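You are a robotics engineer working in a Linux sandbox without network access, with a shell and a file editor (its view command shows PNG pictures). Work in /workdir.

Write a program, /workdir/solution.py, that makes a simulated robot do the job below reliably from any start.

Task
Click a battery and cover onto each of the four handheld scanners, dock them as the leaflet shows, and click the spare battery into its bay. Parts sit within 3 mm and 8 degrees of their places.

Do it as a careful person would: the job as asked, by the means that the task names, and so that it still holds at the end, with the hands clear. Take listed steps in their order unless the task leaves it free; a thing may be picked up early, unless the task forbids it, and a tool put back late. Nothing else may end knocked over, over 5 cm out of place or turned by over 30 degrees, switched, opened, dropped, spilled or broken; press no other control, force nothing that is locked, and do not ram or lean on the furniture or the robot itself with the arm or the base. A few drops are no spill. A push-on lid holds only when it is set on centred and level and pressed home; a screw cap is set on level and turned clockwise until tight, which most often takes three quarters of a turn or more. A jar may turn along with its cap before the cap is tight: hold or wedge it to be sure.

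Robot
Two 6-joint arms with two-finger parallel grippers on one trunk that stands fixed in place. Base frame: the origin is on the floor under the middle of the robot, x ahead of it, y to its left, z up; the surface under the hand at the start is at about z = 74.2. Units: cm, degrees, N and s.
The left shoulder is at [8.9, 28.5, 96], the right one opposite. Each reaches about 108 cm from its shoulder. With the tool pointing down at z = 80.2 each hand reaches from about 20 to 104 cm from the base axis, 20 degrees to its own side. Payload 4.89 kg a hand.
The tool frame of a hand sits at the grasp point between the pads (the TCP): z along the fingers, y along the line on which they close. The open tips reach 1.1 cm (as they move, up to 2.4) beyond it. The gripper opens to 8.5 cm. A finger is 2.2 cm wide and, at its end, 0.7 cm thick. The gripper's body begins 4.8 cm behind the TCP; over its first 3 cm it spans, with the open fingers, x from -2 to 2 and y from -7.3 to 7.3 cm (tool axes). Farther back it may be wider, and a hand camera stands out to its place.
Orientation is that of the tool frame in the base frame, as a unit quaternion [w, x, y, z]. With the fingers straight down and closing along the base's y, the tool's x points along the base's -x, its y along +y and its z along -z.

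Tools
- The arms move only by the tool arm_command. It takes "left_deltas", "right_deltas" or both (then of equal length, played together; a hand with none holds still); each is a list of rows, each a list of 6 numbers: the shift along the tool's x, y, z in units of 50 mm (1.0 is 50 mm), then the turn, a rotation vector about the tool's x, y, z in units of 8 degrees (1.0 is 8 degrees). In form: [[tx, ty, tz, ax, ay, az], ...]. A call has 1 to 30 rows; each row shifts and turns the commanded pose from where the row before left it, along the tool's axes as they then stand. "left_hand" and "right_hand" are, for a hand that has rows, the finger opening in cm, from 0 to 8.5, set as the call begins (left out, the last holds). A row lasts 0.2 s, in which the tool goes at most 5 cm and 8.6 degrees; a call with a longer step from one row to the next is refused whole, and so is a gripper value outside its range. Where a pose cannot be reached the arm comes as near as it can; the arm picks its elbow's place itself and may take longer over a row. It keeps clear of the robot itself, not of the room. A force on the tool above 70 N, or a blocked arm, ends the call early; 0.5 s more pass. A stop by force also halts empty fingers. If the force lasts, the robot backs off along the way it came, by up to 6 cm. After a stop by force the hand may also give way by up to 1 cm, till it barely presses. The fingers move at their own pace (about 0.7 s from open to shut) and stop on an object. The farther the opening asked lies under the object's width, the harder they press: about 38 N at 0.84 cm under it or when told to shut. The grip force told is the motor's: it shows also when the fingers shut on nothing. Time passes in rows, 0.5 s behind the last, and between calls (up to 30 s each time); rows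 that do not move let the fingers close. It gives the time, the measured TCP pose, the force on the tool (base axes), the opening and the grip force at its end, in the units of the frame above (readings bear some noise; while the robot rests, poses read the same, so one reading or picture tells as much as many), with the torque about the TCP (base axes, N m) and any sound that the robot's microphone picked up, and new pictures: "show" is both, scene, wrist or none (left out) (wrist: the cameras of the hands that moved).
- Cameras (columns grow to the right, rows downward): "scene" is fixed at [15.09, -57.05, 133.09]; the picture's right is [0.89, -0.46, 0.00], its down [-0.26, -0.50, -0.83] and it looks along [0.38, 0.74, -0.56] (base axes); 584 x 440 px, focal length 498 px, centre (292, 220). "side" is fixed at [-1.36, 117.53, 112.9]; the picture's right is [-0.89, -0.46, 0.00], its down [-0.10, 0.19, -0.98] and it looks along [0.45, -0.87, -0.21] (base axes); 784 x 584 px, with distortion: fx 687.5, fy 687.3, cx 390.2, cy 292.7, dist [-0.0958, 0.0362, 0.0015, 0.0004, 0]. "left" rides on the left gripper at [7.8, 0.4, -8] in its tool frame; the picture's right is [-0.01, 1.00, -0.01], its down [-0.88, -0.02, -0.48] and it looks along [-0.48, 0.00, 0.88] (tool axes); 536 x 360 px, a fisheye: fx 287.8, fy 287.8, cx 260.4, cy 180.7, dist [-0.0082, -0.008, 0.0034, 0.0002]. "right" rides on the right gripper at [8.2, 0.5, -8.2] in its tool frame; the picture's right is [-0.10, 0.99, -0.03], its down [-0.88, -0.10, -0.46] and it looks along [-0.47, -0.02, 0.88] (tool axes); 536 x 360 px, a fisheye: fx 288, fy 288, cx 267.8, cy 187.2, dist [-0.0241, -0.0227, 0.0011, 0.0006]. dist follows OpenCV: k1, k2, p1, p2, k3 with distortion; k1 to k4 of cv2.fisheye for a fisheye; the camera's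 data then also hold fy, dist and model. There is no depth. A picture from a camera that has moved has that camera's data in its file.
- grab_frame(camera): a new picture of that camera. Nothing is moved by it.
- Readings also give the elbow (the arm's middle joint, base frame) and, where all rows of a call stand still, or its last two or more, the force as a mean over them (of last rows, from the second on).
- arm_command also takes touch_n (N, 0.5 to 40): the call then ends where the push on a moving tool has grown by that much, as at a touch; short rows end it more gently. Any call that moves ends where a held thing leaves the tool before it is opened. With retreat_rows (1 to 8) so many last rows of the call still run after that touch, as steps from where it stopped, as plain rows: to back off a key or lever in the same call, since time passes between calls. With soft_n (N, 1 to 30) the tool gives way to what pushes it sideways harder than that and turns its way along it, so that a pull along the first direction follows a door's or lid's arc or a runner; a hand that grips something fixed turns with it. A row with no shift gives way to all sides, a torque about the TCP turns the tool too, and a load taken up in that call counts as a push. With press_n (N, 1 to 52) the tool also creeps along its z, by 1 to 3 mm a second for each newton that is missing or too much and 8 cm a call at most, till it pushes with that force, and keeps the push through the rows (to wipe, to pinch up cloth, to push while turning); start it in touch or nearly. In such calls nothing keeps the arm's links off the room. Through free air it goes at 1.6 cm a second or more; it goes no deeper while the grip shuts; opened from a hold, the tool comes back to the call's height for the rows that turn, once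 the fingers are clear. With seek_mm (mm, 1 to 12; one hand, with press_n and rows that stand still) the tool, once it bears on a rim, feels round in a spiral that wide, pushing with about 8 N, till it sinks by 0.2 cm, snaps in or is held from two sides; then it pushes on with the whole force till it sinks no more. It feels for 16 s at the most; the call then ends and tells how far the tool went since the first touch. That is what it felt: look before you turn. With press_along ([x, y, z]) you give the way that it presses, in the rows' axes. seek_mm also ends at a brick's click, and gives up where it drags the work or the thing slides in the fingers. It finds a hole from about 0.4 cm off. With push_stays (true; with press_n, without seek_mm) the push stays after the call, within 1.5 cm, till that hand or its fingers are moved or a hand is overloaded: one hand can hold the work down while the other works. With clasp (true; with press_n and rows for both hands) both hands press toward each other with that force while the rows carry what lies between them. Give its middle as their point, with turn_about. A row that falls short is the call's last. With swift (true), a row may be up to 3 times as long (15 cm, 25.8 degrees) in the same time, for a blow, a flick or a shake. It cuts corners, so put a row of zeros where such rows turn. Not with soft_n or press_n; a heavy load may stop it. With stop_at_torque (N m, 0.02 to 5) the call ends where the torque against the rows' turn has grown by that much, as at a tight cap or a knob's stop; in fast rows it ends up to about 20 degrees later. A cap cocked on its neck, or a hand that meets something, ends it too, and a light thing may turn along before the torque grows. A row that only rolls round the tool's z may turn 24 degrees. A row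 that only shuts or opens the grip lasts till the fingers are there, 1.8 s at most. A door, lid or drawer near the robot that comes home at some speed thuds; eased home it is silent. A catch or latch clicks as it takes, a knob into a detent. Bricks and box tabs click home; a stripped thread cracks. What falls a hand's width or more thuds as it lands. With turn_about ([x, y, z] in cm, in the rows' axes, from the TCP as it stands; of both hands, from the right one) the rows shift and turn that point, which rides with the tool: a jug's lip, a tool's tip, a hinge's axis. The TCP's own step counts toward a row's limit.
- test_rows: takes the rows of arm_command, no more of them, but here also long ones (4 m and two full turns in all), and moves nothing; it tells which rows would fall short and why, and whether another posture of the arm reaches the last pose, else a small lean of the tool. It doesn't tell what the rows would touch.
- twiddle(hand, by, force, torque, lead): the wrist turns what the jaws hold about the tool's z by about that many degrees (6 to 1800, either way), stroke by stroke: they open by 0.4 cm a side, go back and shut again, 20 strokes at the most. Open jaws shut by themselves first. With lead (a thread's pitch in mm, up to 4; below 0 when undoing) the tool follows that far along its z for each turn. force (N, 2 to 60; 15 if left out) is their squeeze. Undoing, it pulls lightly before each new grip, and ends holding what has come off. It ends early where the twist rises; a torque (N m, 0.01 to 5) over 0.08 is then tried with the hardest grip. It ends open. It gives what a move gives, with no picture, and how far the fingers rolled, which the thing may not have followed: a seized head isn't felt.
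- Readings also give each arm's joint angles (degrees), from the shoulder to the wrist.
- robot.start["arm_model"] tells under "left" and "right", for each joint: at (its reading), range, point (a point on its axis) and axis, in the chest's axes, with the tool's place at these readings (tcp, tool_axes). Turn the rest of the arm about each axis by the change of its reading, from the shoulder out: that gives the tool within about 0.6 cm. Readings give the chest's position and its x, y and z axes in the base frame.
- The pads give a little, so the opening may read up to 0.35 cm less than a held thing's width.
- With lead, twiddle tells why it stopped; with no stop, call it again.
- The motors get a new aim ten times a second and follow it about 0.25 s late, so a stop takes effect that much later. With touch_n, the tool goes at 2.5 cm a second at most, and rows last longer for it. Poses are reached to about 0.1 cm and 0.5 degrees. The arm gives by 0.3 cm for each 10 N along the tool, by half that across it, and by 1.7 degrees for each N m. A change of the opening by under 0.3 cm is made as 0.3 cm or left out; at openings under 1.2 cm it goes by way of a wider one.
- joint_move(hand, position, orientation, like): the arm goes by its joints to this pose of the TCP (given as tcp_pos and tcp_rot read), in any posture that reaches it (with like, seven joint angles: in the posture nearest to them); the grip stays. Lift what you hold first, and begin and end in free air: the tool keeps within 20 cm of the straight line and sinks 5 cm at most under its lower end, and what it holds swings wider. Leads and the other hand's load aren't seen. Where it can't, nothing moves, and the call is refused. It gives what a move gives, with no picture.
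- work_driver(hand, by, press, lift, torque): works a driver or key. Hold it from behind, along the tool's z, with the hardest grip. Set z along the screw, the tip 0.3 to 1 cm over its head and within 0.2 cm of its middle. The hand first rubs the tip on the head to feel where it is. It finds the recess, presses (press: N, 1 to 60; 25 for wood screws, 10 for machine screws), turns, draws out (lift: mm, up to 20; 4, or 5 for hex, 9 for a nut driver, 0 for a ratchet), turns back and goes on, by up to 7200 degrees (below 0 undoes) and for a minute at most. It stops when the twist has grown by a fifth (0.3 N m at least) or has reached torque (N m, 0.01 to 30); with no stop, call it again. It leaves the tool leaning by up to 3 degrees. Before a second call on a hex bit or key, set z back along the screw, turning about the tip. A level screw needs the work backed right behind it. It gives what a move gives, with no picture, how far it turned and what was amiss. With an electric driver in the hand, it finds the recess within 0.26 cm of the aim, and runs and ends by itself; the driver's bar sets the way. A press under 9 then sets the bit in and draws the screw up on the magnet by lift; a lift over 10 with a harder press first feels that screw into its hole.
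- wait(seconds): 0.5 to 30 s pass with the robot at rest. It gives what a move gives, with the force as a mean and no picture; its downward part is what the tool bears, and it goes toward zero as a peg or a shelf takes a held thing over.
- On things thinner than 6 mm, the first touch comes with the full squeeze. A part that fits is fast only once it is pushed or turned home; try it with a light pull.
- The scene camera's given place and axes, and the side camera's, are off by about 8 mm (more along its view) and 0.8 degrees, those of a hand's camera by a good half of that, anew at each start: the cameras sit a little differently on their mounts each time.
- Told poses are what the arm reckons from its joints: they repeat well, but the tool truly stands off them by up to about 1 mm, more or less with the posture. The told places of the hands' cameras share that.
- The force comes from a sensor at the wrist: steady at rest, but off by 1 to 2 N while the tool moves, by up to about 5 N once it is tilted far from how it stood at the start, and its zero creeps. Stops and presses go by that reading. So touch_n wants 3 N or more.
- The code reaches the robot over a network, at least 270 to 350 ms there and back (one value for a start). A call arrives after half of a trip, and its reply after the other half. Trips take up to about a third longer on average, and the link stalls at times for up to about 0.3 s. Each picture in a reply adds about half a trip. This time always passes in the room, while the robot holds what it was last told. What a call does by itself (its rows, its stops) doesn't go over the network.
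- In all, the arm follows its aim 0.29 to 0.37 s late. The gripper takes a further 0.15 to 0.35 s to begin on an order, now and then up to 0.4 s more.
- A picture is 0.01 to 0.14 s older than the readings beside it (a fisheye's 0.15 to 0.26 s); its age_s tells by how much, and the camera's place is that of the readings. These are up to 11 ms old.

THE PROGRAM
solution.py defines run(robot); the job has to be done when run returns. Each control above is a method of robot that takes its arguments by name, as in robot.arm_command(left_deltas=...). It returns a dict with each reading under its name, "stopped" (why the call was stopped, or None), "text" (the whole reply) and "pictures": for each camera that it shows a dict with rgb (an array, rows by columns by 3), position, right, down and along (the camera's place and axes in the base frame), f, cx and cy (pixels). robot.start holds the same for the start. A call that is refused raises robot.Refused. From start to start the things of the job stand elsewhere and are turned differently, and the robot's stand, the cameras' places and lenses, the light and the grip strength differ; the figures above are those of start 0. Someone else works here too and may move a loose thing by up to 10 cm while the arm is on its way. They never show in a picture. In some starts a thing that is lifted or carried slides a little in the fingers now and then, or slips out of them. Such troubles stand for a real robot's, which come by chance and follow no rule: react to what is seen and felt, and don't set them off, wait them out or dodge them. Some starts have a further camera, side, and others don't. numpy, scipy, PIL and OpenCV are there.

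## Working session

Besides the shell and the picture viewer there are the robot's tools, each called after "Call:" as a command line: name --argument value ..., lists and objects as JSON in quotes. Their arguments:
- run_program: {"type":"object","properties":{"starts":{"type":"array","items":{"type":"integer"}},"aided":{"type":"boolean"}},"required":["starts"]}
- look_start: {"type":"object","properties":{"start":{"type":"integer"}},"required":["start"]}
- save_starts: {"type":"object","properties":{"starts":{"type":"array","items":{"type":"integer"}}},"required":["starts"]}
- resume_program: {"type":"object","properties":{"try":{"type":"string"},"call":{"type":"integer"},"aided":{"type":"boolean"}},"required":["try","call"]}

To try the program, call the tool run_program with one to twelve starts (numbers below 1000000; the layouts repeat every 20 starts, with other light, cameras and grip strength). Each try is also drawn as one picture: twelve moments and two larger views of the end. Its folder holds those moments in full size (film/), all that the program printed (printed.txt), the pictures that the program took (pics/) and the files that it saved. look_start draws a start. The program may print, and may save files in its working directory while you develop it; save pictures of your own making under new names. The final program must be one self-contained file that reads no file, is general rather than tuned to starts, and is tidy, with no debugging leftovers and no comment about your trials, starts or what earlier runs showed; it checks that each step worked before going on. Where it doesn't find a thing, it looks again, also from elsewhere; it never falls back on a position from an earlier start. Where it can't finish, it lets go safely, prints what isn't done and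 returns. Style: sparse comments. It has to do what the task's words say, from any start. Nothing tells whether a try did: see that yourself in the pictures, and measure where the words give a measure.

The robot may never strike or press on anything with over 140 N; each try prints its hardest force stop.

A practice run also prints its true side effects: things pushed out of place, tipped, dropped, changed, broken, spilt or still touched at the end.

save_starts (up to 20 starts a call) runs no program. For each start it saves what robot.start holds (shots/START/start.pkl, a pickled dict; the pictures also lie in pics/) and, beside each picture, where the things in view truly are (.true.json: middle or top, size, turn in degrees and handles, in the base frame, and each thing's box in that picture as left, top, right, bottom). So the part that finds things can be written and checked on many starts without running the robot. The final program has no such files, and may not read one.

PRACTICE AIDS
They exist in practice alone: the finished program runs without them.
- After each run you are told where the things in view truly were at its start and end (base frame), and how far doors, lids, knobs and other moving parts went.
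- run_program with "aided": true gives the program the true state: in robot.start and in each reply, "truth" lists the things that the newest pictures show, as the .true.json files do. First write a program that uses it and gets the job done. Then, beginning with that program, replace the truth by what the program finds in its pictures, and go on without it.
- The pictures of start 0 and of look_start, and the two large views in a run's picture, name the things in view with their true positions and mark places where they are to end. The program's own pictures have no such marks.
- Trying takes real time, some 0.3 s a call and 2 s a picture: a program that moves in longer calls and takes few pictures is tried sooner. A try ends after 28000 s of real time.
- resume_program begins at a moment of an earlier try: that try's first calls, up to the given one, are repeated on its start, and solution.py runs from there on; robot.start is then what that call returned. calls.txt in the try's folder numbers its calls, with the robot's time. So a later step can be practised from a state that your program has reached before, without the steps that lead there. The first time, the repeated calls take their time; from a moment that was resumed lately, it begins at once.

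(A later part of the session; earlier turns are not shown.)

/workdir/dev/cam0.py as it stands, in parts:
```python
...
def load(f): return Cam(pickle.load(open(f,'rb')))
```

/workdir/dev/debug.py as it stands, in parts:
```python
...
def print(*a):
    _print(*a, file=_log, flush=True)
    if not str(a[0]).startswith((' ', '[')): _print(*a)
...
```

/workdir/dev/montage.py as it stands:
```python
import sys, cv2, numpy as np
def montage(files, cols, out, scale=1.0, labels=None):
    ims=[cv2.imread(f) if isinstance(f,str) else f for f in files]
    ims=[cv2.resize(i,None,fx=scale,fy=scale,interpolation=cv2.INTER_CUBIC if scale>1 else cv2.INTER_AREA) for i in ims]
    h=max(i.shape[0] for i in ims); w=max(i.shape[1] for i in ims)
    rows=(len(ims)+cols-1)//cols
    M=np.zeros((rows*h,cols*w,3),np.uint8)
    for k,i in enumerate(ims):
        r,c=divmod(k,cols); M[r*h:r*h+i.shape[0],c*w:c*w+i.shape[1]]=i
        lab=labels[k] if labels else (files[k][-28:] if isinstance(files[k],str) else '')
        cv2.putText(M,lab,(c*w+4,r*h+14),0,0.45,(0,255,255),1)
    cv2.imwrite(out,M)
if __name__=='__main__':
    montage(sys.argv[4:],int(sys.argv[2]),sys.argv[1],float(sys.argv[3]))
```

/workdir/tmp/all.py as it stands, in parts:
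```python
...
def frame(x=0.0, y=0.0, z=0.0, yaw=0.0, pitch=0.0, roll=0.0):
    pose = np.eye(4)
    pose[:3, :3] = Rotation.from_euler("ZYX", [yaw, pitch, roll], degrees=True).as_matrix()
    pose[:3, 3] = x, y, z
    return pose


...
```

```bash
cd /workdir/dev && sed -n 1,300p src/5_job.py
```

```text
# ---------------------------------------------------------------- the job

STANDOFF = 6.0
HOVER = 3.8
NEVER = 1e3
FLIPS = (frame(), frame(yaw=180))
FITTED = {SCANNER: LOADED, LOADED: COVERED, DOCK: STOCKED}
TAKES = {SCANNER: BATTERY, LOADED: COVER, DOCK: BATTERY}


def lifted(pose, by):
    return frame(z=by) @ pose


def bay(target):
    return target.pose @ (SPARE_BAY if target.shape is DOCK else SCANNER_BAY)


def cheapest(options):
    """The option with the least cost, which is its first entry."""
    return min(options, key=lambda option: option[0])


def vantage(point, distance, yaw, pitch, loaded=False):
    """The tool pose from which its camera sees a point past the fingers and what they hold."""
    off_axis = np.radians(8 if loaded else 22)
    behind = frame(distance * np.sin(off_axis) - 8, 0, 8 - distance * np.cos(off_axis))
    return frame(*point, yaw) @ DOWN @ frame(pitch=pitch) @ behind


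class Job:
    def __init__(self, robot):
        self.hands = [Hand(robot, "left"), Hand(robot, "right")]
        self.middle = np.mean([hand.pose[1, 3] for hand in self.hands])
        self.scene = Scene()
        self.surveyed = False
        self.rounds = 0

    # getting about

    def other(self, hand):
        return self.hands[hand is self.hands[0]]

    def airspace(self, hand):
        other = self.other(hand)
        return Space(self.scene, balls=other.balls(other.pose[None], other.outline())[0], floor=FLOOR - 1.6)

    def travel(self, hand, goal, opening=None, alone=True):
        other = self.other(hand)
        if alone and apart(other.pose, other.park) > 2:
            self.travel(other, other.park, alone=False)
        hand.move(*hand.route(goal, self.airspace(hand), opening), opening=opening)

    def strain(self, hand, poses, local, space, margin=0.0):
        """The cost of working at some poses: it grows near the end of the reach and near other things."""
        poses = np.array(poses)
        leeway = hand.leeway(poses).min()
        if leeway < 0.7:
            return NEVER
        clearance = space.clearance(hand.balls(poses, local)).min() - margin
        return NEVER if clearance < -0.2 else max(0, 3 - leeway) + 8 * max(0, 0.7 - clearance)

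    def back_off(self):
        for hand in self.hands:
            if self.airspace(hand).clearance(hand.balls(hand.pose[None], hand.outline()))[0] < 0.5:
                away = lifted(hand.pose, 5) if hand.load else hand.pose @ frame(z=-STANDOFF)
                hand.move(hand.raised(away, 0))

    # looking

    def glance(self, point, distance, angles, hands=None):
        """A view of a point, from the first of the (turn, pitch) angles that a hand can take."""
        hands = hands or [hand for hand in self.hands if hand.load] or self.hands
        space = Space(self.scene, floor=FLOOR - 1.6)
        for (turn, pitch), hand in itertools.product(angles, sorted(hands, key=lambda h: norm(point - h.base))):
            bearing = np.degrees(np.arctan2(*(point - hand.base)[1::-1])) + 12 * hand.side
            pose = vantage(point, distance, bearing + turn, pitch, hand.load)
            if self.strain(hand, [pose], hand.outline(), space, margin=1.5) < NEVER:
                self.travel(hand, pose)
                return [hand.look()]
        return []

    def inspect(self, point, distance, turn=0):
        return self.glance(point, distance, [(turn + t, p) for p in (15, 0, -15) for t in (0, 70, -70, 140)])

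    def overview(self):
        """Pictures of the whole bench, each time from somewhere else."""
        x, spread = ((70, 0), (60, 7), (76, -6))[self.rounds % 3]
        self.rounds += 1
        views = []
        for hand in self.hands:
            for y in (35 + spread, 13 + spread):
                pose = vantage((x, self.middle + hand.side * y, self.scene.bench), 43.3, 90 * hand.side, 15)
                self.travel(hand, hand.raised(pose, 0))
                views.append(hand.look())
        return views

    def survey(self):
        """Find all the things, map the bench and calibrate the hands' cameras."""
        scene = self.scene = Scene()
        views, close = [], []
        while scene.lacks(SCANNER) or scene.lacks(BATTERY):
            if len(views) == 12:
                raise Trouble("four scanners and five batteries are not all in sight")
            views += self.overview()
            for shape in (SCANNER, BATTERY):
                scene.discover(views[-4:], shape)
        for hand in self.hands[::-1]:
            for turn, pitch in ((0, 25), (-100, 0), (100, 0), (0, -15)):
                angles = [(turn * share, pitch - less) for share in (1, 0.7) for less in (0, 10, 20)]
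                close += self.glance(scene.centre + (3, 8 * hand.side, 0), 29, angles, [hand])
        calibrate(views + close, scene)
        scene.discover(views + close, DOCK)
        calibrate(views + close, scene)
        if scene.lacks(DOCK) or not scene.confirm(scene.dock, close):
            raise Trouble("the dock is not in sight")
        for _ in range(3):
            scene.ground = Ground(views, scene)
            self.find_covers(views[-4:])
            if not scene.lacks(COVER):
                scene.ground, self.surveyed = Ground(views, scene), True
                return
            views += self.overview()
        raise Trouble("not all four covers are in sight")

    def find_covers(self, views):
        """Covers are as dark as tape, crate and shadows, so a doubtful one gets a closer look."""
        scene, tried = self.scene, []
        for merit, pose in scene.search(views, COVER):
            if not scene.lacks(COVER):
                break
            if not scene.has_room(COVER, pose) or any(apart(pose, other) < 3 for other in tried):
                continue
            tried.append(pose)
            if merit < 0.75:
                found = scene.search(self.inspect(pose[:3, 3], 21), COVER, pose[:2, 3], 8)
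                merit, pose = found[0] if found else (0, None)
            if merit > 0.5:
                scene.things.append(Thing(COVER, pose))

    def locate(self, thing, view):
        """Refit a thing that is about to be touched; tells how far it is from where it was thought to be."""
        before = thing.pose
        if not self.scene.confirm(thing, [view]) and not self.scene.find(thing, [view], 13):
            thing.lost = True
            raise Trouble(f"a {thing.shape.name} is no longer in its place")
        return apart(before, thing.pose) + norm(turn_between(before, thing.pose)) / 8

    def hunt(self, thing):
        """Look for a lost thing round its last place, then all over the bench."""
        point = np.r_[thing.pose[:2, 3], self.scene.bench]
        for distance, turn in ((32, 0), (38, 80), (38, -80)):
            views = self.inspect(point, distance, turn)
            if self.scene.find(thing, views, 17):
                return
        views = self.overview()
        for other in self.scene.things:
            if not (other.lost or other.held or other.pocket is not None):
                self.scene.confirm(other, views)
        if not self.scene.find(thing, views):
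            raise Trouble(f"a {thing.shape.name} is nowhere to be seen")

    def check_grip(self, hand, view):
        """See how the load really sits in the fingers."""
        thing, grip = hand.load, hand.grip
        placed = self.scene.blockers(thing, thing.shape, thing.pose)
        near, far = (fit([view], thing.shape, thing.pose, grip.free, slack, placed) for slack in ((0.4, 4), (1.5, 20)))
        pose, support, _ = far if far[1] > near[1] + 0.04 else near
        if support < 0.55:
            raise Trouble(f"cannot make out how the {thing.shape.name} sits in the {hand.name} hand")
        hand.hold(thing, Grip(inv(pose) @ hand.pose, grip.width, grip.play))

    # weighing the ways to do a step

    def pick_costs(self, thing, extra=()):
        space = Space(self.scene, thing, extra=extra)
        costs = {}
        for hand, grip in itertools.product(self.hands, GRIPS[thing.shape.kind]):
            tool = thing.pose @ grip.tool
            poses = [tool, tool @ frame(z=-STANDOFF), lifted(tool, STANDOFF)]
            costs[hand, grip] = (grip.cost + self.strain(hand, poses, outline(grip.opening), space)
                                 + 0.02 * apart(tool, hand.park) + 2 * thing.tried.count((hand, grip)))
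        return costs

    def seat_cost(self, hand, shape, grip, seat, space):
        tool = seat @ grip.tool
        return self.strain(hand, [tool, lifted(tool, HOVER + 0.7)], outline(grip.width + 1, shape, grip), space)

    def bay_cost(self, hand, shape, grip, target, space):
        return cheapest((self.seat_cost(hand, shape, grip, bay(target) @ flip, space), flip) for flip in FLIPS)

    def ghosts(self):
        """The scanners as they will stand in the dock."""
        return [(self.scene.dock.pose @ seat, COVERED.blocks) for seat in DOCKED]

    def pairings(self, kind, targets):
        """For each target a part, with the hand and grip for it, such that the whole costs least."""
        parts, table = self.scene.all(kind), {}
        picks = {(part, late): self.pick_costs(part, self.ghosts() if late else ())
                 for part in parts for late in {target.shape is DOCK for target in targets}}
        for target in targets:
            late = target.shape is DOCK
            space = Space(self.scene, target, extra=self.ghosts() if late else ())
            seats = {(hand, grip): self.bay_cost(hand, kind, grip, target, space)[0]
                     for hand, grip in itertools.product(self.hands, GRIPS[kind])}
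            for part in parts:
                cost, hand, grip = cheapest((picks[part, late][way] + seats[way], *way) for way in seats)
                cost = min(cost, NEVER) + 0.03 * apart(part.pose, target.pose)
                awkward = target if min(seats.values()) >= NEVER else part
                table[part, target] = (cost, part, target, hand, grip, awkward)
        rows, columns = linear_sum_assignment([[table[part, target][0] for target in targets] for part in parts])
        return [table[parts[row], targets[column]] for row, column in zip(rows, columns)]

    def pocket_costs(self, hand, grips):
        """For each free pocket, the cheapest of the grips with which the hand docks a scanner there."""
        scene = self.scene
        space, taken = Space(scene, scene.dock), {thing.pocket for thing in scene.things}
        return {k: cheapest((grip.cost + self.seat_cost(hand, COVERED, grip, scene.dock.pose @ seat, space), grip)
                            for grip in grips) for k, seat in enumerate(DOCKED) if k not in taken}

    def meeting(self, giver, grip, end_grip):
        """The cost and the pose of a scanner in the air where one hand can pass it to the other."""
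        taker, scene = self.other(giver), self.scene
        a, b = grip.tool[:3, 2], end_grip.tool[:3, 2]
        basis = np.eye(4)
        basis[:3, :3] = unit(a - b), np.cross(unit(a + b), unit(a - b)), unit(a + b)
        along = apply(inv(scene.ground.front), scene.dock.pose[:3, 3])[0]
        space, options = Space(scene, floor=FLOOR - 1.6), []
        held, empty = outline(grip.width, COVERED, grip), outline(8)
        for aside, depth, height, swing in itertools.product((0, -12, 12, -24, 24), (15, 10), (11.5, 16), (0, -20, 20)):
            point = apply(scene.ground.front, (along + aside, depth, height))
            pose = frame(*point, swing - 90 * giver.side, roll=180) @ basis
            give, take = pose @ grip.tool, pose @ end_grip.tool
            cost = abs(aside) / 12 + (15 - depth) / 3 + (height - 11.5) / 2 + abs(swing) / 20
            cost += self.strain(giver, [give, give @ frame(z=-8)], held, space, margin=1.0)
            cost += self.strain(taker, [take, take @ frame(z=-8)], empty, space, margin=1.0)
            options.append((cost, pose))
            if cost < 0.5:
                break
        return cheapest(options)

    # the steps

    def close_on(self, hand, thing, grip):
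        """From the standoff, slide the open fingers round a thing and shut them."""
        tool = thing.pose @ grip.tool
        standoff = tool @ frame(z=-STANDOFF)
        thing.tried.append((hand, grip))
        hand.move(standoff)
        if not hand.move(tool, touch=6):
            hand.fingers(0)
            if abs(hand.opening - grip.width) < 0.4:
                return
            hand.fingers(grip.opening)
        hand.move(standoff)
        raise Trouble(f"the {hand.name} hand missed the {thing.shape.name}")

    def pick(self, hand, thing, grip):
        self.travel(hand, thing.pose @ grip.tool @ frame(z=-STANDOFF), grip.opening)
        if self.locate(thing, hand.look()) > 1.2:
            return
        self.close_on(hand, thing, grip)
        hand.hold(thing, grip)
        thing.pressed = False
        hand.move(lifted(hand.pose, STANDOFF), step=2.0)

    def let_go(self, hand, rise):
        opening = hand.grip.width + 1
        hand.forget_load()
        hand.fingers(min(opening, 8.5))
        hand.move(lifted(hand.pose, rise), step=2.0)

    def set_down(self, hand):
        """Lay the load on a free spot of the bench that both arms reach well."""
        scene, thing, grip = self.scene, hand.load, hand.grip
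        ground, space = scene.ground, Space(scene)
        points = ground.grid[::3, ::3].reshape(-1, 3)
        points = points[ground.at(ground.room, points) > 4]
        points = points[space.solids.distance(points) > 3.5]
        reach = np.max([norm(points - h.base, axis=1) for h in self.hands], 0)
        size = thing.shape.size
        rim = np.array(list(itertools.product((-0.5, 0, 0.5), np.linspace(-0.5, 0.5, 7), (0.3,)))) * size
        options = []
        for k, yaw in itertools.product(np.argsort(reach)[:500], range(0, 360, 30)):
            pose = frame(*points[k], yaw)
            around = apply(pose, rim)
            room = min(space.solids.distance(around).min(), ground.at(ground.room, around).min())
            if room > 1.5 and len(options) < 300:
                cost = self.seat_cost(hand, thing.shape, grip, pose, space)
                if cost < NEVER:
                    options.append((cost + 0.15 * max(reach[k], 78) + 2 * max(0, 3.5 - room), pose))
        if not options:
            raise Trouble(f"no free spot for the {thing.shape.name}")
        pose = cheapest(options)[1]
        self.travel(hand, lifted(pose @ grip.tool, STANDOFF))
        hand.move(lifted(pose @ grip.tool, -0.6), touch=5)
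        self.let_go(hand, STANDOFF)
        thing.pose = pose
```

```bash
cd /workdir/dev && sed -n 300,530p src/5_job.py
```

```text
        thing.pose = pose

    def relocate(self, thing):
        cost, (hand, grip) = cheapest((cost, way) for way, cost in self.pick_costs(thing).items())
        if cost >= NEVER:
            raise Trouble(f"no hand can take a {thing.shape.name} where it lies")
        self.pick(hand, thing, grip)
        if hand.load:
            self.set_down(hand)

    def fetch(self, kind, targets):
        """Pick up the part for one of the targets."""
        spare = [self.scene.dock] if kind is BATTERY and self.scene.dock not in targets else []
        cost, part, target, hand, grip, awkward = cheapest(
            pairing for pairing in self.pairings(kind, targets + spare) if pairing[2] in targets)
        if cost >= NEVER:
            return self.relocate(awkward)
        self.pick(hand, part, grip)
        if hand.load:
            self.insert(hand, [target])

    def insert(self, hand, targets):
        """Click the part in the hand into the bay of one of the targets."""
        scene, part = self.scene, hand.load
        cost, flip, target = cheapest((*self.bay_cost(hand, part.shape, hand.grip, t, Space(scene, t)), t)
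                                      for t in targets)
        if cost >= NEVER:
            return self.set_down(hand)
        self.travel(hand, lifted(bay(target) @ flip @ hand.grip.tool, HOVER))
        view, grip = hand.look(), hand.grip
        self.check_grip(hand, view)
        if self.locate(target, view) > 1.2 or apart(grip.tool, hand.grip.tool) > 1:
            return
        tool = bay(target) @ flip @ hand.grip.tool
        hand.clicked = False
        hand.move(lifted(tool, 1.9 if part.shape is COVER else 1.0), step=1.0, touch=6)
        if hand.move(lifted(tool, -0.6), step=0.3, touch=6) and hand.pose[2, 3] < tool[2, 3] + 0.6:
            hand.push(tool[2, 3] - 0.25)
        if not hand.clicked and abs(hand.pose[2, 3] - tool[2, 3] + 0.1) > 0.35:
            hand.move(lifted(tool, HOVER), step=1.0)
            target.lost = True
            raise Trouble(f"the {part.shape.name} does not go into its bay")
        self.let_go(hand, HOVER)
        part.pose = bay(target)
        self.conclude(hand, part, target)

    def conclude(self, hand, part, target):
        """Book a part that has clicked, and see that it sits in its place."""
        if hand.clicked:
            self.scene.things.remove(part)
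            target.shape = FITTED[target.shape]
        for scanner in self.scene.riders(target):
            scanner.upright, scanner.tried = False, []
        view = hand.look()
        self.locate(target, view)
        if not hand.clicked:
            self.locate(part, view)

    def press_home(self, part, target):
        """Press on a part that lies loose in its bay with shut fingers."""
        space, top = Space(self.scene, part, target), lifted(part.pose, part.shape.size[2])
        options = []
        for hand, yaw, lean in itertools.product(self.hands, range(0, 360, 45), (0, 15, -15)):
            tool = top @ frame(yaw=yaw) @ DOWN @ frame(pitch=lean) @ frame(z=-tip_depth(0))
            cost = self.strain(hand, [tool, lifted(tool, HOVER)], outline(0), space)
            options.append((cost + abs(lean) / 4 + 0.02 * apart(tool, hand.pose), hand, tool))
        cost, hand, tool = cheapest(options)
        part.pressed = True
        if cost >= NEVER:
            return
        self.travel(hand, lifted(tool, HOVER), 0.0)
        hand.clicked = False
        if hand.move(lifted(tool, -0.6), step=0.4, touch=6):
            hand.push(tool[2, 3] - 0.5)
        hand.move(lifted(tool, HOVER + 2), step=2.0, opening=8.0)
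        self.conclude(hand, part, target)

    def fetch_scanner(self, scanners):
        """Pick up the scanner that is hardest to get at once others stand in the dock, and pass it on."""
        pockets = {hand: self.pocket_costs(self.other(hand), END_GRIPS) for hand in self.hands}
        free, table = list(pockets[self.hands[0]]), {}
        for scanner in scanners:
            picks = self.pick_costs(scanner)
            for k in free:
                cost, *way = cheapest((cost + pockets[hand][k][0], hand, grip) for (hand, grip), cost in picks.items())
                table[scanner, k] = (min(cost, NEVER), scanner, k, *way)
        rows, columns = linear_sum_assignment([[table[scanner, k][0] for k in free] for scanner in scanners])
        plans = [table[scanners[row], free[column]] for row, column in zip(rows, columns)]

        def urgency(plan):
            later = self.pick_costs(plan[1], self.ghosts())[plan[3], plan[4]]
            return later - self.pick_costs(plan[1])[plan[3], plan[4]] > 2

        cost, scanner, k, hand, grip = min(plans, key=lambda plan: (not urgency(plan), plan[0]))
        if cost >= NEVER:
            return self.relocate(scanner)
        self.pick(hand, scanner, grip)
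        if hand.load:
            self.pass_on(hand, k)

    def pass_on(self, giver, pocket=None):
        """The other hand takes the scanner by its top end, and docks it."""
        taker, scanner = self.other(giver), giver.load
        pockets = self.pocket_costs(taker, END_GRIPS)
        cost, end_grip = pockets.get(pocket) or cheapest(pockets.values())
        strain, pose = self.meeting(giver, giver.grip, end_grip)
        if cost + strain >= NEVER:
            return self.set_down(giver)
        self.travel(giver, pose @ giver.grip.tool)
        self.travel(taker, scanner.pose @ end_grip.tool @ frame(z=-8), 8.0, alone=False)
        self.check_grip(giver, giver.look())
        self.close_on(taker, scanner, end_grip)
        giver.forget_load()
        taker.hold(scanner, end_grip)
        giver.fingers(8.0)
        giver.move(giver.pose @ frame(z=-8))
        self.dock(taker, pocket)

    def dock(self, hand, pocket=None):
        scene, scanner = self.scene, hand.load
        pockets = self.pocket_costs(hand, [hand.grip])
        if pocket is None or pockets[pocket][0] >= NEVER:
            pocket = min(pockets, key=lambda k: pockets[k][0])
        self.travel(hand, lifted(scene.dock.pose @ DOCKED[pocket] @ hand.grip.tool, HOVER + 0.7))
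        view, grip = hand.look(), hand.grip
        self.check_grip(hand, view)
        if self.locate(scene.dock, view) > 1.2 or norm(turn_between(grip.tool, hand.grip.tool)) > 4:
            return
        tool = scene.dock.pose @ DOCKED[pocket] @ frame(z=-0.05) @ hand.grip.tool
        hand.move(lifted(tool, 3.8), step=1.0)
        if not hand.move(lifted(tool, 0.4), step=0.5, touch=8):
            hand.move(lifted(tool, -0.6), step=0.1, touch=4)
        if hand.pose[2, 3] - tool[2, 3] > 0.7:
            hand.move(lifted(tool, HOVER + 0.7), step=1.0)
            raise Trouble("the scanner did not go down into its pocket")
        self.let_go(hand, HOVER + 0.7)
        scanner.pocket, scanner.tried = pocket, []
        scene.put(scene.dock, scene.dock.pose)

    def straighten(self, scanner):
        """See that a docked scanner stands upright.

        Its battery may tip it against the pocket's back wall. Rocking it forward with a fingertip
        levers its foot up to that wall, where it has no room to lean.
        """
        scene = self.scene

        def at(prod, back, up):
            return scanner.pose @ frame(0, up, back) @ prod.tool

        space = Space(scene, scanner)
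        cost, hand, prod = cheapest(
            (prod.cost + 0.02 * apart(scanner.pose, hand.pose)
             + self.strain(hand, [at(prod, 1.7, 2.5), at(prod, -1.5, 0)], outline(0), space), hand, prod)
            for hand in self.hands for prod in PRODS)
        self.travel(hand, at(prod, -2, 2.5), 0.0)
        view = hand.look()
        self.locate(scene.dock, view)
        seat = scanner.pose
        pose, support, _ = fit([view], COVERED, seat, (2, 3, 0, 1, 5), (0.7, 6), scene.blockers(scanner, COVERED, seat))
        print('  docked', scanner.pocket, hand.name, round(prod.lean), (inv(seat) @ pose)[:3, 3], turn_between(seat, pose), support)
        if support < 0.5:
            scanner.pocket, scanner.lost = None, True
            raise Trouble("a scanner is not in its pocket")
        scanner.upright = turn_between(seat, pose)[0] < 1.0 or len(scanner.tried) > 2
        if not scanner.upright:
            scanner.tried.append((hand, prod))
            hand.move(at(prod, 1.7, 2.5))
            if not hand.move(at(prod, 1.7, 0), touch=5):
                hand.move(at(prod, -1.5, 0), step=0.2, touch=4)
                hand.move(at(prod, 0.5, 0), step=0.1)
            hand.move(lifted(hand.pose, 2.5))

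    def step(self):
        """Do the next thing; True when nothing is left."""
        scene = self.scene
        if not self.surveyed:
            return self.survey()
        for thing in scene.things:
            if thing.lost:
                return self.hunt(thing)
        lying = [t for t in scene.all(SCANNER) if t.pocket is None]
        hand = next((hand for hand in self.hands if hand.load), None)
        unchecked = [t for t in scene.all(SCANNER) if not t.upright]
        if unchecked and not lying and not hand:
            return self.straighten(min(unchecked, key=lambda t: t.pocket))
        for shape in (SCANNER, LOADED, COVERED, DOCK):
            targets = [t for t in lying + [scene.dock] if t.shape is shape]
            if not targets:
                continue
            if hand and hand.load.shape is TAKES.get(shape):
                return self.insert(hand, targets)
            if hand and hand.load.shape is shape is COVERED:
                return self.dock(hand) if hand.grip.by_end else self.pass_on(hand)
            if hand:
                return self.set_down(hand)
            for part, target in itertools.product(scene.all(TAKES.get(shape)), targets):
                if apart(part.pose, bay(target)) < 0.4 and askew(part.pose, target.pose) < 6 and not part.pressed:
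                    return self.press_home(part, target)
            if shape is not COVERED:
                return self.fetch(TAKES[shape], targets)
            cost, spare, *_ = self.pairings(BATTERY, [scene.dock])[0]
            return self.relocate(spare) if cost >= NEVER else self.fetch_scanner(targets)
        return True

    def work(self):
        setbacks = 0
        for _ in range(120):
            try:
                if setbacks:
                    self.back_off()
                if self.step():
                    return True
            except Trouble as trouble:
                print(trouble)
                setbacks += 1
                if setbacks > 5:
                    break
        return False

    def withdraw(self):
        for hand in self.hands:
            self.travel(hand, hand.park, alone=False)


def run(robot):
    job = Job(robot)
    print("done" if job.work() else "not done")
    job.withdraw()
```

```bash
cd /workdir/dev && cat debug.py mk.sh off.py res.py ed.py crop.py; ls /workdir /workdir/runs | head -150
```

```text
# ---- development instrumentation (not part of the final program)
import pickle, time, traceback
_log = open('log.txt', 'w'); _print = print
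def print(*a):
    _print(*a, file=_log, flush=True)
    if not str(a[0]).startswith((' ', '[')): _print(*a)
np.set_printoptions(precision=2, suppress=True, linewidth=200)
_S = dict(n=0, truth=None, job=None, clock=0)
_N = {'charging dock': DOCK, 'handheld scanner': SCANNER, 'scanner battery': BATTERY, 'battery cover': COVER}
_SH = dict(BATTERY=BATTERY, COVER=COVER, SCANNER=SCANNER, DOCK=DOCK, LOADED=LOADED, COVERED=COVERED, STOCKED=STOCKED)
def _name(sh): return next((k for k, v in globals().items() if v is sh and k.isupper()), sh.name)
def _p(t): return f"{_name(t.shape)}({t.pose[0,3]:.1f},{t.pose[1,3]:.1f},{heading(t.pose):.0f})"
def _a(x):
    if isinstance(x, Thing): return _p(x)
    if isinstance(x, Hand): return x.name
    if isinstance(x, Shape): return _name(x)
    if isinstance(x, Grip): return f"grip(w{x.width},p{x.play},lean{x.lean:.0f},c{x.cost:.1f})"
    if isinstance(x, list): return '[' + ' '.join(map(_a, x)) + ']'
    return str(x) if isinstance(x, (int, float)) else '.'
def _err(t):
    c = apply(t.pose, (0, 0, {DOCK: 2.1, BATTERY: .65, COVER: .83, SCANNER: 1.1}[t.shape.kind]))
    T = [u for u in _S['truth'] or [] if _N.get(u['name']) is t.shape.kind]
    if not T: return ''
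    u = min(T, key=lambda u: norm(c - u['centre'])); m = 180 if t.shape.symmetric else 360
    return f"err {c - u['centre']} yaw {(heading(t.pose) - u['yaw'] + m / 2) % m - m / 2:.1f} tilt {u.get('tilt')}"
class _Robot:
    def __init__(s, r): s.r = r; s.start = r.start; s.calls = 0
    def __getattr__(s, k):
        f = getattr(s.r, k)
        def g(**kw):
            o = f(**kw); s.calls += 1
            if o.get('truth'): _S['truth'] = o['truth']
            if 'clock' in o: _S['clock'] = o['clock']
            if k == 'grab_frame': _S['pic'] = o['pictures'][kw['camera']]
            elif kw.get('touch_n') and (o['stopped'] or o.get('heard')) or o['stopped'] or o.get('heard', 'snap') != 'snap':
                h = 'left' if 'left_deltas' in kw else 'right'
                print(f"      #{s.calls} touch_n={kw.get('touch_n')} z={o[h+'_tcp_pos'][2]} F={o[h+'_wrist_force']} op={o[h+'_opening']} heard={o.get('heard')}", '' if 'as much as was asked' in str(o['stopped']) else o['stopped'])
            return o
        return g
def _wrap(cls, name, after=None):
    f = getattr(cls, name)
    def g(self, *a, **k):
        if not after: print(f"[{_S['clock']:.0f}s #{_S['r'].calls}] {name}", *map(_a, a))
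        r = f(self, *a, **k)
        if after: after(self, r, *a)
        return r
    setattr(cls, name, g)
for _n in 'survey hunt pick set_down relocate insert pass_on dock press_home overview inspect flip_over settle'.split():
    if hasattr(Job, _n): _wrap(Job, _n)
def _look(h, v):
    _S['n'] += 1; j = _S['job']; v.number = _S['n']
    d = dict(_S['pic']); d.update(tcp=h.pose, opening=h.opening, hand=h.name, truth=_S['truth'], mount=h.mount_error, call=_S['r'].calls,
        things=[(_name(t.shape), t.pose, t.held, t.lost, t.pocket) for t in j.scene.things], grip=h.grip and h.grip.tool,
        cams={g.name: g.camera for g in j.hands}, mounts={g.name: g.mount_error for g in j.hands})
    pickle.dump(d, open(f"v{_S['n']:03d}.pkl", 'wb'))
    if j.scene.ground and j.scene.ground is not _S.get('g'):
        _S['g'] = j.scene.ground; pickle.dump(j.scene.ground.__dict__, open('ground.pkl', 'wb'))
_wrap(Hand, 'look', _look)
_wrap(Hand, 'nudge', lambda h, r, *a: print(f"      #{_S['r'].calls} nudge", h.pose[:3, 3], h.force, h.clicked))
_fit = fit
def fit(*a, **k):
    r = _fit(*a, **k); _S['fit0'] = _S.get('fit'); _S['fit'] = r[1:]; return r
def _conf(s, r, t, v): print(f"    v{_S['n']} confirm {_p(t)} {r} sup {_S['fit'][0]:.2f} shown {_S['fit'][1]:.2f}", _err(t))
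_wrap(Scene, 'confirm', _conf)
_wrap(Scene, 'find', lambda s, r, t, *a: print(f"    v{_S['n']} FIND {_p(t)} {r}", _err(t)))
_wrap(Scene, 'search', lambda s, r, v, sh, *a: a and print(f"    v{_S['n']} search {_name(sh)}", [(round(float(m), 2), *p[:2, 3].round(1).tolist(), round(heading(p))) for m, p in r[:3]]))
_cg = Job.check_grip
def _check(self, h, v, *a):
    g = h.grip
    try: return _cg(self, h, v, *a)
    finally:
        if h.load:
            d = g.tool @ inv(h.grip.tool)
            print(f"    v{_S['n']} grip {_name(h.load.shape)} shift {d[:3,3]} turn {turn_between(np.eye(4), d)} sup {_S['fit0'][0]:.2f}/{_S['fit'][0]:.2f} shown {_S['fit'][1]:.2f}", _err(h.load) if h.load.shape.kind is not SCANNER else '')
Job.check_grip = _check
_init = Job.__init__
def _ji(self, r): _S['job'] = self; _init(self, r)
Job.__init__ = _ji
_run = run
def run(robot):
    _S['r'] = r = _Robot(robot); r.Refused = robot.Refused; t = time.process_time()
    try: _run(r)
    except Exception: print(traceback.format_exc())
    print('tilts', [(t['centre'], t['tilt']) for t in _S['truth'] or [] if t['name'] == 'handheld scanner'])
    print('cpu', round(time.process_time() - t), 'calls', r.calls, 'pics', _S['n'], 'clock', _S['clock'])
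cd /workdir/dev; if [ "$1" = final ]; then cat src/*.py > ../solution.py; else cat src/*.py debug.py > ../solution.py; fi; python3 -c "import runpy; runpy.run_path('/workdir/solution.py')" && wc -l ../solution.py
import sys,glob,pickle,json,re,types,time
sys.path.insert(0,'/workdir/dev')
src=''.join(open(f).read() for f in sorted(glob.glob('/workdir/dev/src/*.py')))
exec(compile(src,'/workdir/tmp/all.py','exec')); open('/workdir/tmp/all.py','w').write(src)
from montage import montage
np.set_printoptions(precision=2,suppress=True,linewidth=200)
NAMES={'charging dock':DOCK,'handheld scanner':SCANNER,'scanner battery':BATTERY,'battery cover':COVER}
class FakeHand:
    def __init__(s,n): s.name=n; s.mount_error=np.zeros(6)
def survey_set(s):
    d=sorted(glob.glob(f'/workdir/runs/0??_start{s}'))
    d=[x for x in d if glob.glob(x+'/r6.pkl')][0]
    H={'l':FakeHand('left'),'r':FakeHand('right')}; V={}; T=[]
    for h in 'lr':
        for i in range(7):
            p=pickle.load(open(f'{d}/{h}{i}.pkl','rb')); V[h+str(i)]=View(p,H[h],p['tcp'],p['opening'])
            for t in p['truth']:
                if t['name'] in NAMES and not any(np.hypot(*(np.array(t['centre'][:2])-o['centre'][:2]))<1 for o in T): T.append(t)
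    bench=np.mean([t['centre'][2]-{DOCK:2.1,SCANNER:1.1,BATTERY:0.65,COVER:0.83}[NAMES[t['name']]] for t in T])
    return V,[(NAMES[t['name']],frame(*t['centre'][:2],bench,t['yaw'])) for t in T],bench,H
def yaw_err(a,b,shape):
    m=180 if shape.symmetric else 360
    return (heading(a)-heading(b)+m/2)%m-m/2
def draw(view,items,k=2,placed=(),gain=1.0):
    im=cv2.resize(np.clip(view.image[...,::-1]*gain,0,255).astype(np.uint8),None,fx=k,fy=k,interpolation=cv2.INTER_CUBIC)
    for shape,pose in items:
        e=Edges(view,shape,pose,view.solids(placed),0)
        if e.shown==0: continue
        o=e.offsets(2)
        for uv,d in zip(e.uv,o):
            c=(0,0,255) if not np.isfinite(d) else (0,255,0) if abs(d)<0.8+0.03*e.scale else (255,0,255)
            cv2.circle(im,tuple(np.rint(((uv+0.5)*k-0.5)*16).astype(int)),16,c,-1,cv2.LINE_AA,4)
    return im
def loadv(run,n):
    d=pickle.load(open(glob.glob(f'/workdir/runs/{run}/v{n:03d}.pkl')[0],'rb'))
    h=FakeHand(d['hand']); h.mount_error=d['mount']
    v=View(d,h,d['tcp'],d['opening']); sc=Scene()
    for nm,pose,held,lost,pocket in d['things']:
        t=Thing(globals().get(nm) or {x.name:x for x in WANTED}[nm],pose); t.held,t.lost,t.pocket=held,lost,pocket; sc.things.append(t)
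    g=glob.glob(f'/workdir/runs/{run}/ground.pkl')
    if g: sc.ground=Ground.__new__(Ground); sc.ground.__dict__.update(pickle.load(open(g[0],'rb')))
    v.truth=d['truth']; v.d=d
    return v,sc
from off import *
import base64,zlib,os
# res.py RUN n [extra.py] : build a solution.py that goes on from look n of a run
run,n=sys.argv[1],int(sys.argv[2]); d=pickle.load(open(f'../runs/{run}/v{n:03d}.pkl','rb'))
S=dict(things=d['things'],grip=d['grip'],hand=d['hand'],call=d['call'],n=n,ground=pickle.load(open(f'../runs/{run}/ground.pkl','rb')),cam={},mount={},loads=d.get('loads'))
if 'cams' in d: S['cam'],S['mount']=d['cams'],d['mounts']
else:
  for f in sorted(glob.glob(f'../runs/{run}/v*.pkl')):
    p=pickle.load(open(f,'rb')); S['cam'][p['hand']]=inv(p['tcp'])@camera_pose(p); S['mount'][p['hand']]=p['mount']
blob=base64.b85encode(zlib.compress(pickle.dumps(S),9)).decode()
out=src+open('debug.py').read()+f'''
import base64,zlib
_R=pickle.loads(zlib.decompress(base64.b85decode({blob!r})))
def _resume(self, r):
    _S['job']=self; r.calls=_R['call']; _S['n']=_R['n']
    st=r.start=dict(r.wait(seconds=0.5)); st['pictures']={{h:dict(position=[0,0,0],right=[1,0,0],down=[0,1,0],along=[0,0,1]) for h in _R['cam']}}
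    st['arm_model']={ {h:dict(point=[list(map(float,m['point'][0]))]) for h,m in pickle.load(open('../shots/0/start.pkl','rb'))['arm_model'].items() if h in ('left','right')} }
    _init(self, r); sc=self.scene; self.surveyed=True
    sc.ground=Ground.__new__(Ground); sc.ground.__dict__.update(_R['ground'])
    for h in self.hands: h.camera,h.mount_error=_R['cam'][h.name],_R['mount'][h.name]
    for nm,pose,held,lost,pocket in _R['things']:
        t=Thing(globals()[nm],pose); t.lost,t.pocket=lost,pocket; sc.things.append(t)
        if held:
            h=self.hands[_R['hand']=='right']; w=float(abs(_R['grip'][:3,1])@t.shape.size); w=min(t.shape.size,key=lambda s:abs(s-h.opening))
            h.hold(t,Grip(_R['grip'],w,1.8))
    self.middle=sc.dock.pose[1,3]
Job.__init__=_resume
'''+(open(sys.argv[3]).read() if len(sys.argv)>3 else '')
open('../solution.py','w').write(out); print('call',d['call'],len(out))
S='src/3_scene.py'; J='src/5_job.py'; A='src/4_arm.py'; V='src/2_vision.py'; H='src/0_head.py'; P='src/1_shapes.py'
def sub(f,a,b,n=1):
    s=open(f).read(); assert s.count(a)>=1,(f,a); assert n!=1 or s.count(a)==1,(f,a,s.count(a)); open(f,'w').write(s.replace(a,b))
def between(f,a,b,new):
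    s=open(f).read(); assert s.count(a)==1,(f,a,s.count(a)); i=s.index(a); j=s.index(b,i+1) if b else len(s); open(f,'w').write(s[:i]+new+s[j:])
from off import *
# crop.py cols scale gain marks x0 y0 x1 y1 run:n ...
cols,k,gain,marks=int(sys.argv[1]),float(sys.argv[2]),float(sys.argv[3]),int(sys.argv[4]); x0,y0,x1,y1=map(int,sys.argv[5:9]); ims=[]
for a in sys.argv[9:]:
    r,n=a.split(':'); v,sc=loadv(r,int(n))
    im=draw(v,[(t.shape,t.pose) for t in sc.things if not t.lost and (marks==1 or t.held)] if marks else [],k=k,placed=[(t.pose,t.shape.core) for t in sc.things if not t.lost],gain=gain)
    ims.append(im[int(y0*k):int(y1*k),int(x0*k):int(x1*k)])
montage(ims,cols,'../tmp/m1.png',1,sys.argv[9:])
/workdir:
dev
pics
runs
shots
solution.py
start0
tmp

/workdir/runs:
002_start0
004_start11
005_start11
007_start11
008_start100
008_start101
009_start100
009_start101
009_start102
009_start103
009_start104
009_start105
009_start106
009_start107
009_start108
009_start109
010_start110
010_start111
010_start112
010_start113
010_start114
010_start115
010_start116
010_start117
010_start118
010_start119
011_start11
012_start1
012_start11
012_start16
012_start9
013_start9
014_start1
014_start12
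014_start16
014_start5
014_start8
014_start9
015_start200
015_start201
015_start202
015_start203
015_start204
015_start205
015_start206
015_start207
015_start208
015_start209
015_start210
015_start211
016_start202
017_start202
018_start206
019_start206
020_start203
020_start211
020_start212
020_start213
020_start214
020_start215
020_start216
020_start217
020_start218
020_start219
020_start220
020_start221
021_start221
022_start221
023_start221
```

View /workdir/start0/pics/000_scene.png

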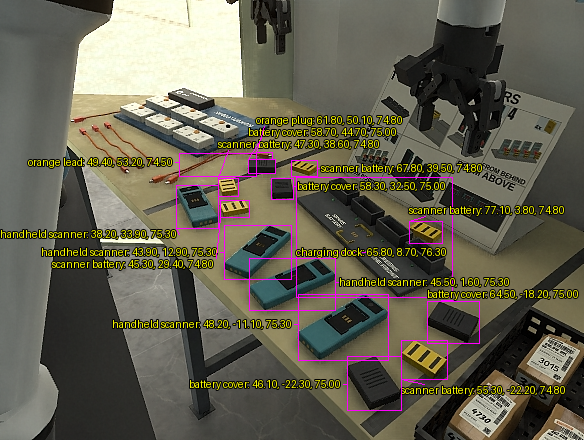

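```bash
cd /workdir/dev && cat t23.py r23.sh sets.py; ls ../runs/020_start216 | head -100; tail -30 ../runs/020_start216/log.txt
```

```text
from sets import *
from t20 import gmap
ims=[]; LF=pickle.load(open('../tmp/leaf.pkl','rb'))
W=[int(a) for a in sys.argv[2:]]
for i,(s,ov,cl,T,bench) in enumerate(sets(W)):
    if i%2!=int(sys.argv[1]): continue
    t0=time.time(); sc=Scene()
    for sh in (SCANNER,BATTERY): sc.discover(ov,sh)
    calibrate(ov+cl,sc)
    q=[p for sh,p in T if sh is DOCK][0]
    C=sc.search(ov+cl,DOCK); good=lambda p:apart(p,q)<2.5 and abs(yaw_err(p,q,DOCK))<5
    m=[max([m for m,p in C if good(p)==k],default=0) for k in (True,False)]
    if C: sc.things.append(Thing(DOCK,C[0][1]))
    calibrate(ov+cl,sc); sup=fit(cl,DOCK,sc.dock.pose,slack=(0.7,5),placed=sc.blockers(sc.dock,DOCK,sc.dock.pose))[1] if C else 0
    pickle.dump(({v.hand.name:v.hand.mount_error for v in ov},sc.bench,[(t.shape.name,t.pose) for t in sc.things]),open(f'../tmp/cal_{s}.pkl','wb'))
    sc.ground=g=Ground(ov,sc)
    bad=[(t.shape.name,t.pose[:2,3].round(0)) for t in sc.things if min(apart(t.pose,p) for sh,p in T if sh is t.shape)>0.6]
    C=[]; tc=[p for sh,p in T if sh is COVER]
    cm=sorted(max([m for m,p in C if apart(p,q)<2],default=0) for q in tc); fm=max([m for m,p in C if all(apart(p,q)>3 for q in tc)],default=0)
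    print(s,len(sc.things),f'dz {sc.bench-bench:+.2f} dock {m[0]:.2f}/{m[1]:.2f} sup {sup:.2f} leaf {(inv(LF[s%20])@g.leaflet)[:2,3].round(1)} {heading(g.leaflet)-heading(LF[s%20]):.0f} front {heading(g.front):.0f}',bad or '',f'{time.time()-t0:.0f}s',flush=True)
    ims.append((s,gmap(sc)))
pickle.dump(ims,open(f'../tmp/g{sys.argv[1]}','wb'))
export OMP_NUM_THREADS=1 OPENBLAS_NUM_THREADS=1; python3 t23.py 0 $* > ../tmp/o1 2>&1 & python3 t23.py 1 $* > ../tmp/o2 2>&1; wait; sort -n ../tmp/o1 ../tmp/o2
python3 -c "
import pickle;from montage import montage
L=sorted(pickle.load(open('../tmp/g0','rb'))+pickle.load(open('../tmp/g1','rb')),key=lambda x:x[0])
montage([i for s,i in L],8,'../tmp/m1.png',0.8,[str(s) for s,i in L])"
from off import *
def sets(which=None):
    """name, overview views, close views, truth [(shape,pose)], bench"""
    for s in range(100,120):
        if which and s not in which: continue
        V,T,bench,H=survey_set(s)
        yield s,[V[n] for n in ('l0','l1','r0','r1')],[V[h+str(i)] for h in 'lr' for i in (3,4,5,6)],T,bench
    done=set()
    for d in sorted(glob.glob('../runs/0[1-9]?_start*')):
        s=int(d.split('start')[1])
        if s in done or (which and s not in which) or not glob.glob(d+'/v012.pkl') or not glob.glob(d+'/v001.pkl') or not glob.glob(d+'/log.txt'): continue
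        done.add(s); log=open(d+'/log.txt').read().split('\n'); k=4*sum('overview' in l for l in log[1:3])
        H={n:FakeHand(n) for n in ('left','right')}; T=[]
        def L(n):
            p=pickle.load(open(f'{d}/v{n:03d}.pkl','rb')); v=View(p,H[p['hand']],p['tcp'],p['opening'])
            for t in p['truth'] or []:
                if t['name'] in NAMES and not any(np.hypot(*(np.array(t['centre'][:2])-o['centre'][:2]))<1 for o in T): T.append(t)
            return v
        ov=[L(n) for n in range(1,5)]; cl=[L(n) for n in range(k+1,k+9)]
        if not T: continue
        bench=np.mean([t['foot_top_z'][0] for t in T])
        yield s,ov,cl,[(NAMES[t['name']],frame(*t['centre'][:2],bench,t['yaw'])) for t in T],bench
calls.txt
film
film.png
ground.pkl
log.txt
pics
printed.txt
solution.py
v001.pkl
v002.pkl
v003.pkl
v004.pkl
v005.pkl
v006.pkl
v007.pkl
v008.pkl
v009.pkl
v010.pkl
v011.pkl
v012.pkl
v013.pkl
v014.pkl
v015.pkl
v016.pkl
v017.pkl
v018.pkl
v019.pkl
v020.pkl
v021.pkl
v022.pkl
v023.pkl
v024.pkl
v025.pkl
v026.pkl
v027.pkl
v028.pkl
v029.pkl
v030.pkl
v031.pkl
v032.pkl
v033.pkl
v034.pkl
v035.pkl
v036.pkl
v037.pkl
v038.pkl
v039.pkl
v040.pkl
v041.pkl
v042.pkl
v043.pkl
v044.pkl
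v045.pkl
v046.pkl
v047.pkl
v048.pkl
v049.pkl
v050.pkl
v051.pkl
v052.pkl
v053.pkl
v054.pkl
v055.pkl
v056.pkl
v057.pkl
v058.pkl
v059.pkl
v060.pkl
v061.pkl
v062.pkl
v063.pkl
v064.pkl
v065.pkl
v066.pkl
v067.pkl
v068.pkl
v069.pkl
v070.pkl
v071.pkl
v072.pkl
v073.pkl
v074.pkl
v075.pkl
    v62 FIND COVERED(72.0,2.9,99) False err [ 1.48 -8.84  4.41] yaw -0.0 tilt 90
[702s #282] inspect . 38 80
    v63 search COVERED []
    v63 FIND COVERED(72.0,2.9,99) False err [ 1.48 -8.84  4.41] yaw -0.0 tilt 90
[706s #284] inspect . 38 -80
    v64 search COVERED []
    v64 FIND COVERED(72.0,2.9,99) False err [ 1.48 -8.84  4.41] yaw -0.0 tilt 90
[713s #286] overview
    v68 confirm DOCK(67.4,15.6,-81) True sup 0.76 shown 0.61 err [ 0.03  0.03 -0.06] yaw -0.0 tilt 0
    v68 confirm BATTERY(38.3,44.8,79) True sup 0.92 shown 1.00 err [-0.15  0.06 -0.11] yaw 0.1 tilt 0
    v68 FIND COVERED(72.0,2.9,99) False err [ 1.48 -8.84  4.41] yaw -0.0 tilt 90
a scanner is nowhere to be seen
[736s #295] hunt COVERED(72.0,2.9,99)
[736s #295] inspect . 32 0
    v69 search COVERED []
    v69 FIND COVERED(72.0,2.9,99) False err [ 1.48 -8.84  4.41] yaw -0.0 tilt 90
[747s #298] inspect . 38 80
    v70 search COVERED []
    v70 FIND COVERED(72.0,2.9,99) False err [ 1.48 -8.84  4.41] yaw -0.0 tilt 90
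[751s #300] inspect . 38 -80
    v71 search COVERED []
    v71 FIND COVERED(72.0,2.9,99) False err [ 1.48 -8.84  4.41] yaw -0.0 tilt 90
[758s #302] overview
    v75 confirm DOCK(67.4,15.6,-81) True sup 0.76 shown 0.75 err [-0.02 -0.03 -0.06] yaw 0.0 tilt 0
    v75 confirm BATTERY(38.4,44.7,79) True sup 1.00 shown 1.00 err [-0.11 -0.04 -0.11] yaw -0.1 tilt 0
    v75 FIND COVERED(72.0,2.9,99) False err [ 1.48 -8.84  4.41] yaw -0.0 tilt 90
a scanner is nowhere to be seen
not done
tilts [([65.6, 6.4, 77.9], 171), ([71.6, 11.9, 82.5], 90), ([70.2, 20.4, 82.5], 90), ([68.8, 29.1, 82.5], 90)]
cpu 26 calls 313 pics 75 clock 787.8
```

```bash
cd /workdir/dev && cat > t24.py <<'E'
from off import *
LF={}
for d in sorted(glob.glob('../runs/0??_start*')):
    s=int(d.split('start')[1])
    if s%20 in LF: continue
    for f in sorted(glob.glob(d+'/[lrv]*[0-9].pkl'))[:14]:
        p=pickle.load(open(f,'rb'))
        L=[t for t in p.get('truth') or [] if 'leaflet' in t['name']]
        if L:
            t=L[0]; LF[s%20]=frame(*t['centre'][:2],0,t['yaw'])@frame(y=-9.65); print(s,t['name'],t['centre'],t['size'],t['yaw']); break
pickle.dump(LF,open('../tmp/leaf.pkl','wb'))
E
python3 t24.py; cat t20.py | head -30
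```

```text
0 scanner leaflet [89.4, 14.7, 87.4] [42.0, 19.3, 26.5] -78.0
101 scanner leaflet [103.6, -12.7, 87.4] [42.0, 19.3, 26.5] -104.0
102 scanner leaflet [102.5, 23.7, 87.8] [42.0, 19.3, 26.5] -81.0
103 scanner leaflet [99.0, 25.5, 86.8] [42.0, 19.3, 26.5] -78.0
104 scanner leaflet [98.8, -15.3, 87.9] [42.0, 19.3, 26.5] -103.0
105 scanner leaflet [99.7, -39.7, 86.9] [42.0, 19.3, 26.5] -101.0
106 scanner leaflet [89.8, -0.8, 86.4] [42.0, 19.3, 26.5] -90.0
107 scanner leaflet [106.6, -1.5, 87.3] [42.0, 19.3, 26.5] -83.0
108 scanner leaflet [99.5, 30.4, 88.0] [42.0, 19.3, 26.5] -80.0
109 scanner leaflet [95.9, 13.0, 86.6] [42.0, 19.3, 26.5] -80.0
110 scanner leaflet [106.9, -12.3, 87.6] [42.0, 19.3, 26.5] -88.0
111 scanner leaflet [94.2, 22.0, 88.1] [42.0, 19.3, 26.5] -84.0
112 scanner leaflet [105.0, 10.1, 87.1] [42.0, 19.3, 26.5] -75.0
113 scanner leaflet [95.1, 22.6, 86.5] [42.0, 19.3, 26.5] -81.0
115 scanner leaflet [98.6, 16.3, 87.3] [42.0, 19.3, 26.5] -81.0
116 scanner leaflet [90.3, 27.6, 87.0] [42.0, 19.3, 26.5] -76.0
117 scanner leaflet [104.2, 17.7, 87.0] [42.0, 19.3, 26.5] -85.0
118 scanner leaflet [99.2, 14.3, 88.1] [42.0, 19.3, 26.5] -74.0
119 scanner leaflet [90.2, 29.2, 87.3] [42.0, 19.3, 26.5] -76.0
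from off import *
def replay(run,ov,close):
    H={n:FakeHand(n) for n in ('left','right')}; T=[]
    def L(n):
        d=pickle.load(open(f'../runs/{run}/v{n:03d}.pkl','rb')); v=View(d,H[d['hand']],d['tcp'],d['opening'])
        for t in d['truth']:
            if t['name'] in NAMES and not any(np.hypot(*(np.array(t['centre'][:2])-o['centre'][:2]))<1 for o in T): T.append(t)
            if 'leaflet' in t['name']: H['leaf']=t
        return v
    views=[L(n) for n in ov]; cl=[L(n) for n in close]; sc=Scene()
    for k in range(0,len(views),4):
        for sh in (DOCK,SCANNER,BATTERY): sc.discover(views[k:k+4],sh)
        print(run,[len(sc.all(s)) for s in (DOCK,SCANNER,BATTERY)])
    calibrate(views+cl,sc.things); sc.ground=Ground(views,sc)
    return views,cl,sc,T,H
def gmap(sc):
    g=sc.ground; im=np.zeros(g.bare.shape+(3,),np.uint8); im[g.bare]=(120,120,120); im[g.room<0]+=np.uint8((60,0,0))
    im[g.clutter[1][0]<0]+=np.uint8((0,100,0)); im[g.clutter[0][0]<0]+=np.uint8((0,0,120))
    for t in sc.things:
        p=apply(t.pose,np.array([(-1,-1,0),(1,-1,0),(1,1,0),(-1,1,0)])*t.shape.size/2); cv2.polylines(im,[np.rint((p[:,:2]-g.grid[0,0,:2])*2).astype(np.int32)],True,(0,255,255))
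    p=apply(g.leaflet,[(-21,0,0),(21,0,0)]); cv2.polylines(im,[np.rint((p[:,:2]-g.grid[0,0,:2])*2).astype(np.int32)],False,(255,255,255))
    return im.transpose(1,0,2)[::-1,::-1].copy()
if __name__=='__main__':
  ims=[]
  for run,ov,close in (('020_start213',range(1,9),range(9,17)),('020_start219',range(1,5),range(5,13))):
    views,cl,sc,T,H=replay(run,ov,close)
    for t in sc.things:
        u=min([u for u in T if NAMES[u['name']] is t.shape],key=lambda u:norm(u['centre'][:2]-t.pose[:2,3]))
        if norm(u['centre'][:2]-t.pose[:2,3])>0.4: print('BAD',t.shape.name,t.pose[:2,3])
    print(sc.ground.leaflet[:2,3],heading(sc.ground.leaflet),H.get('leaf'))
```

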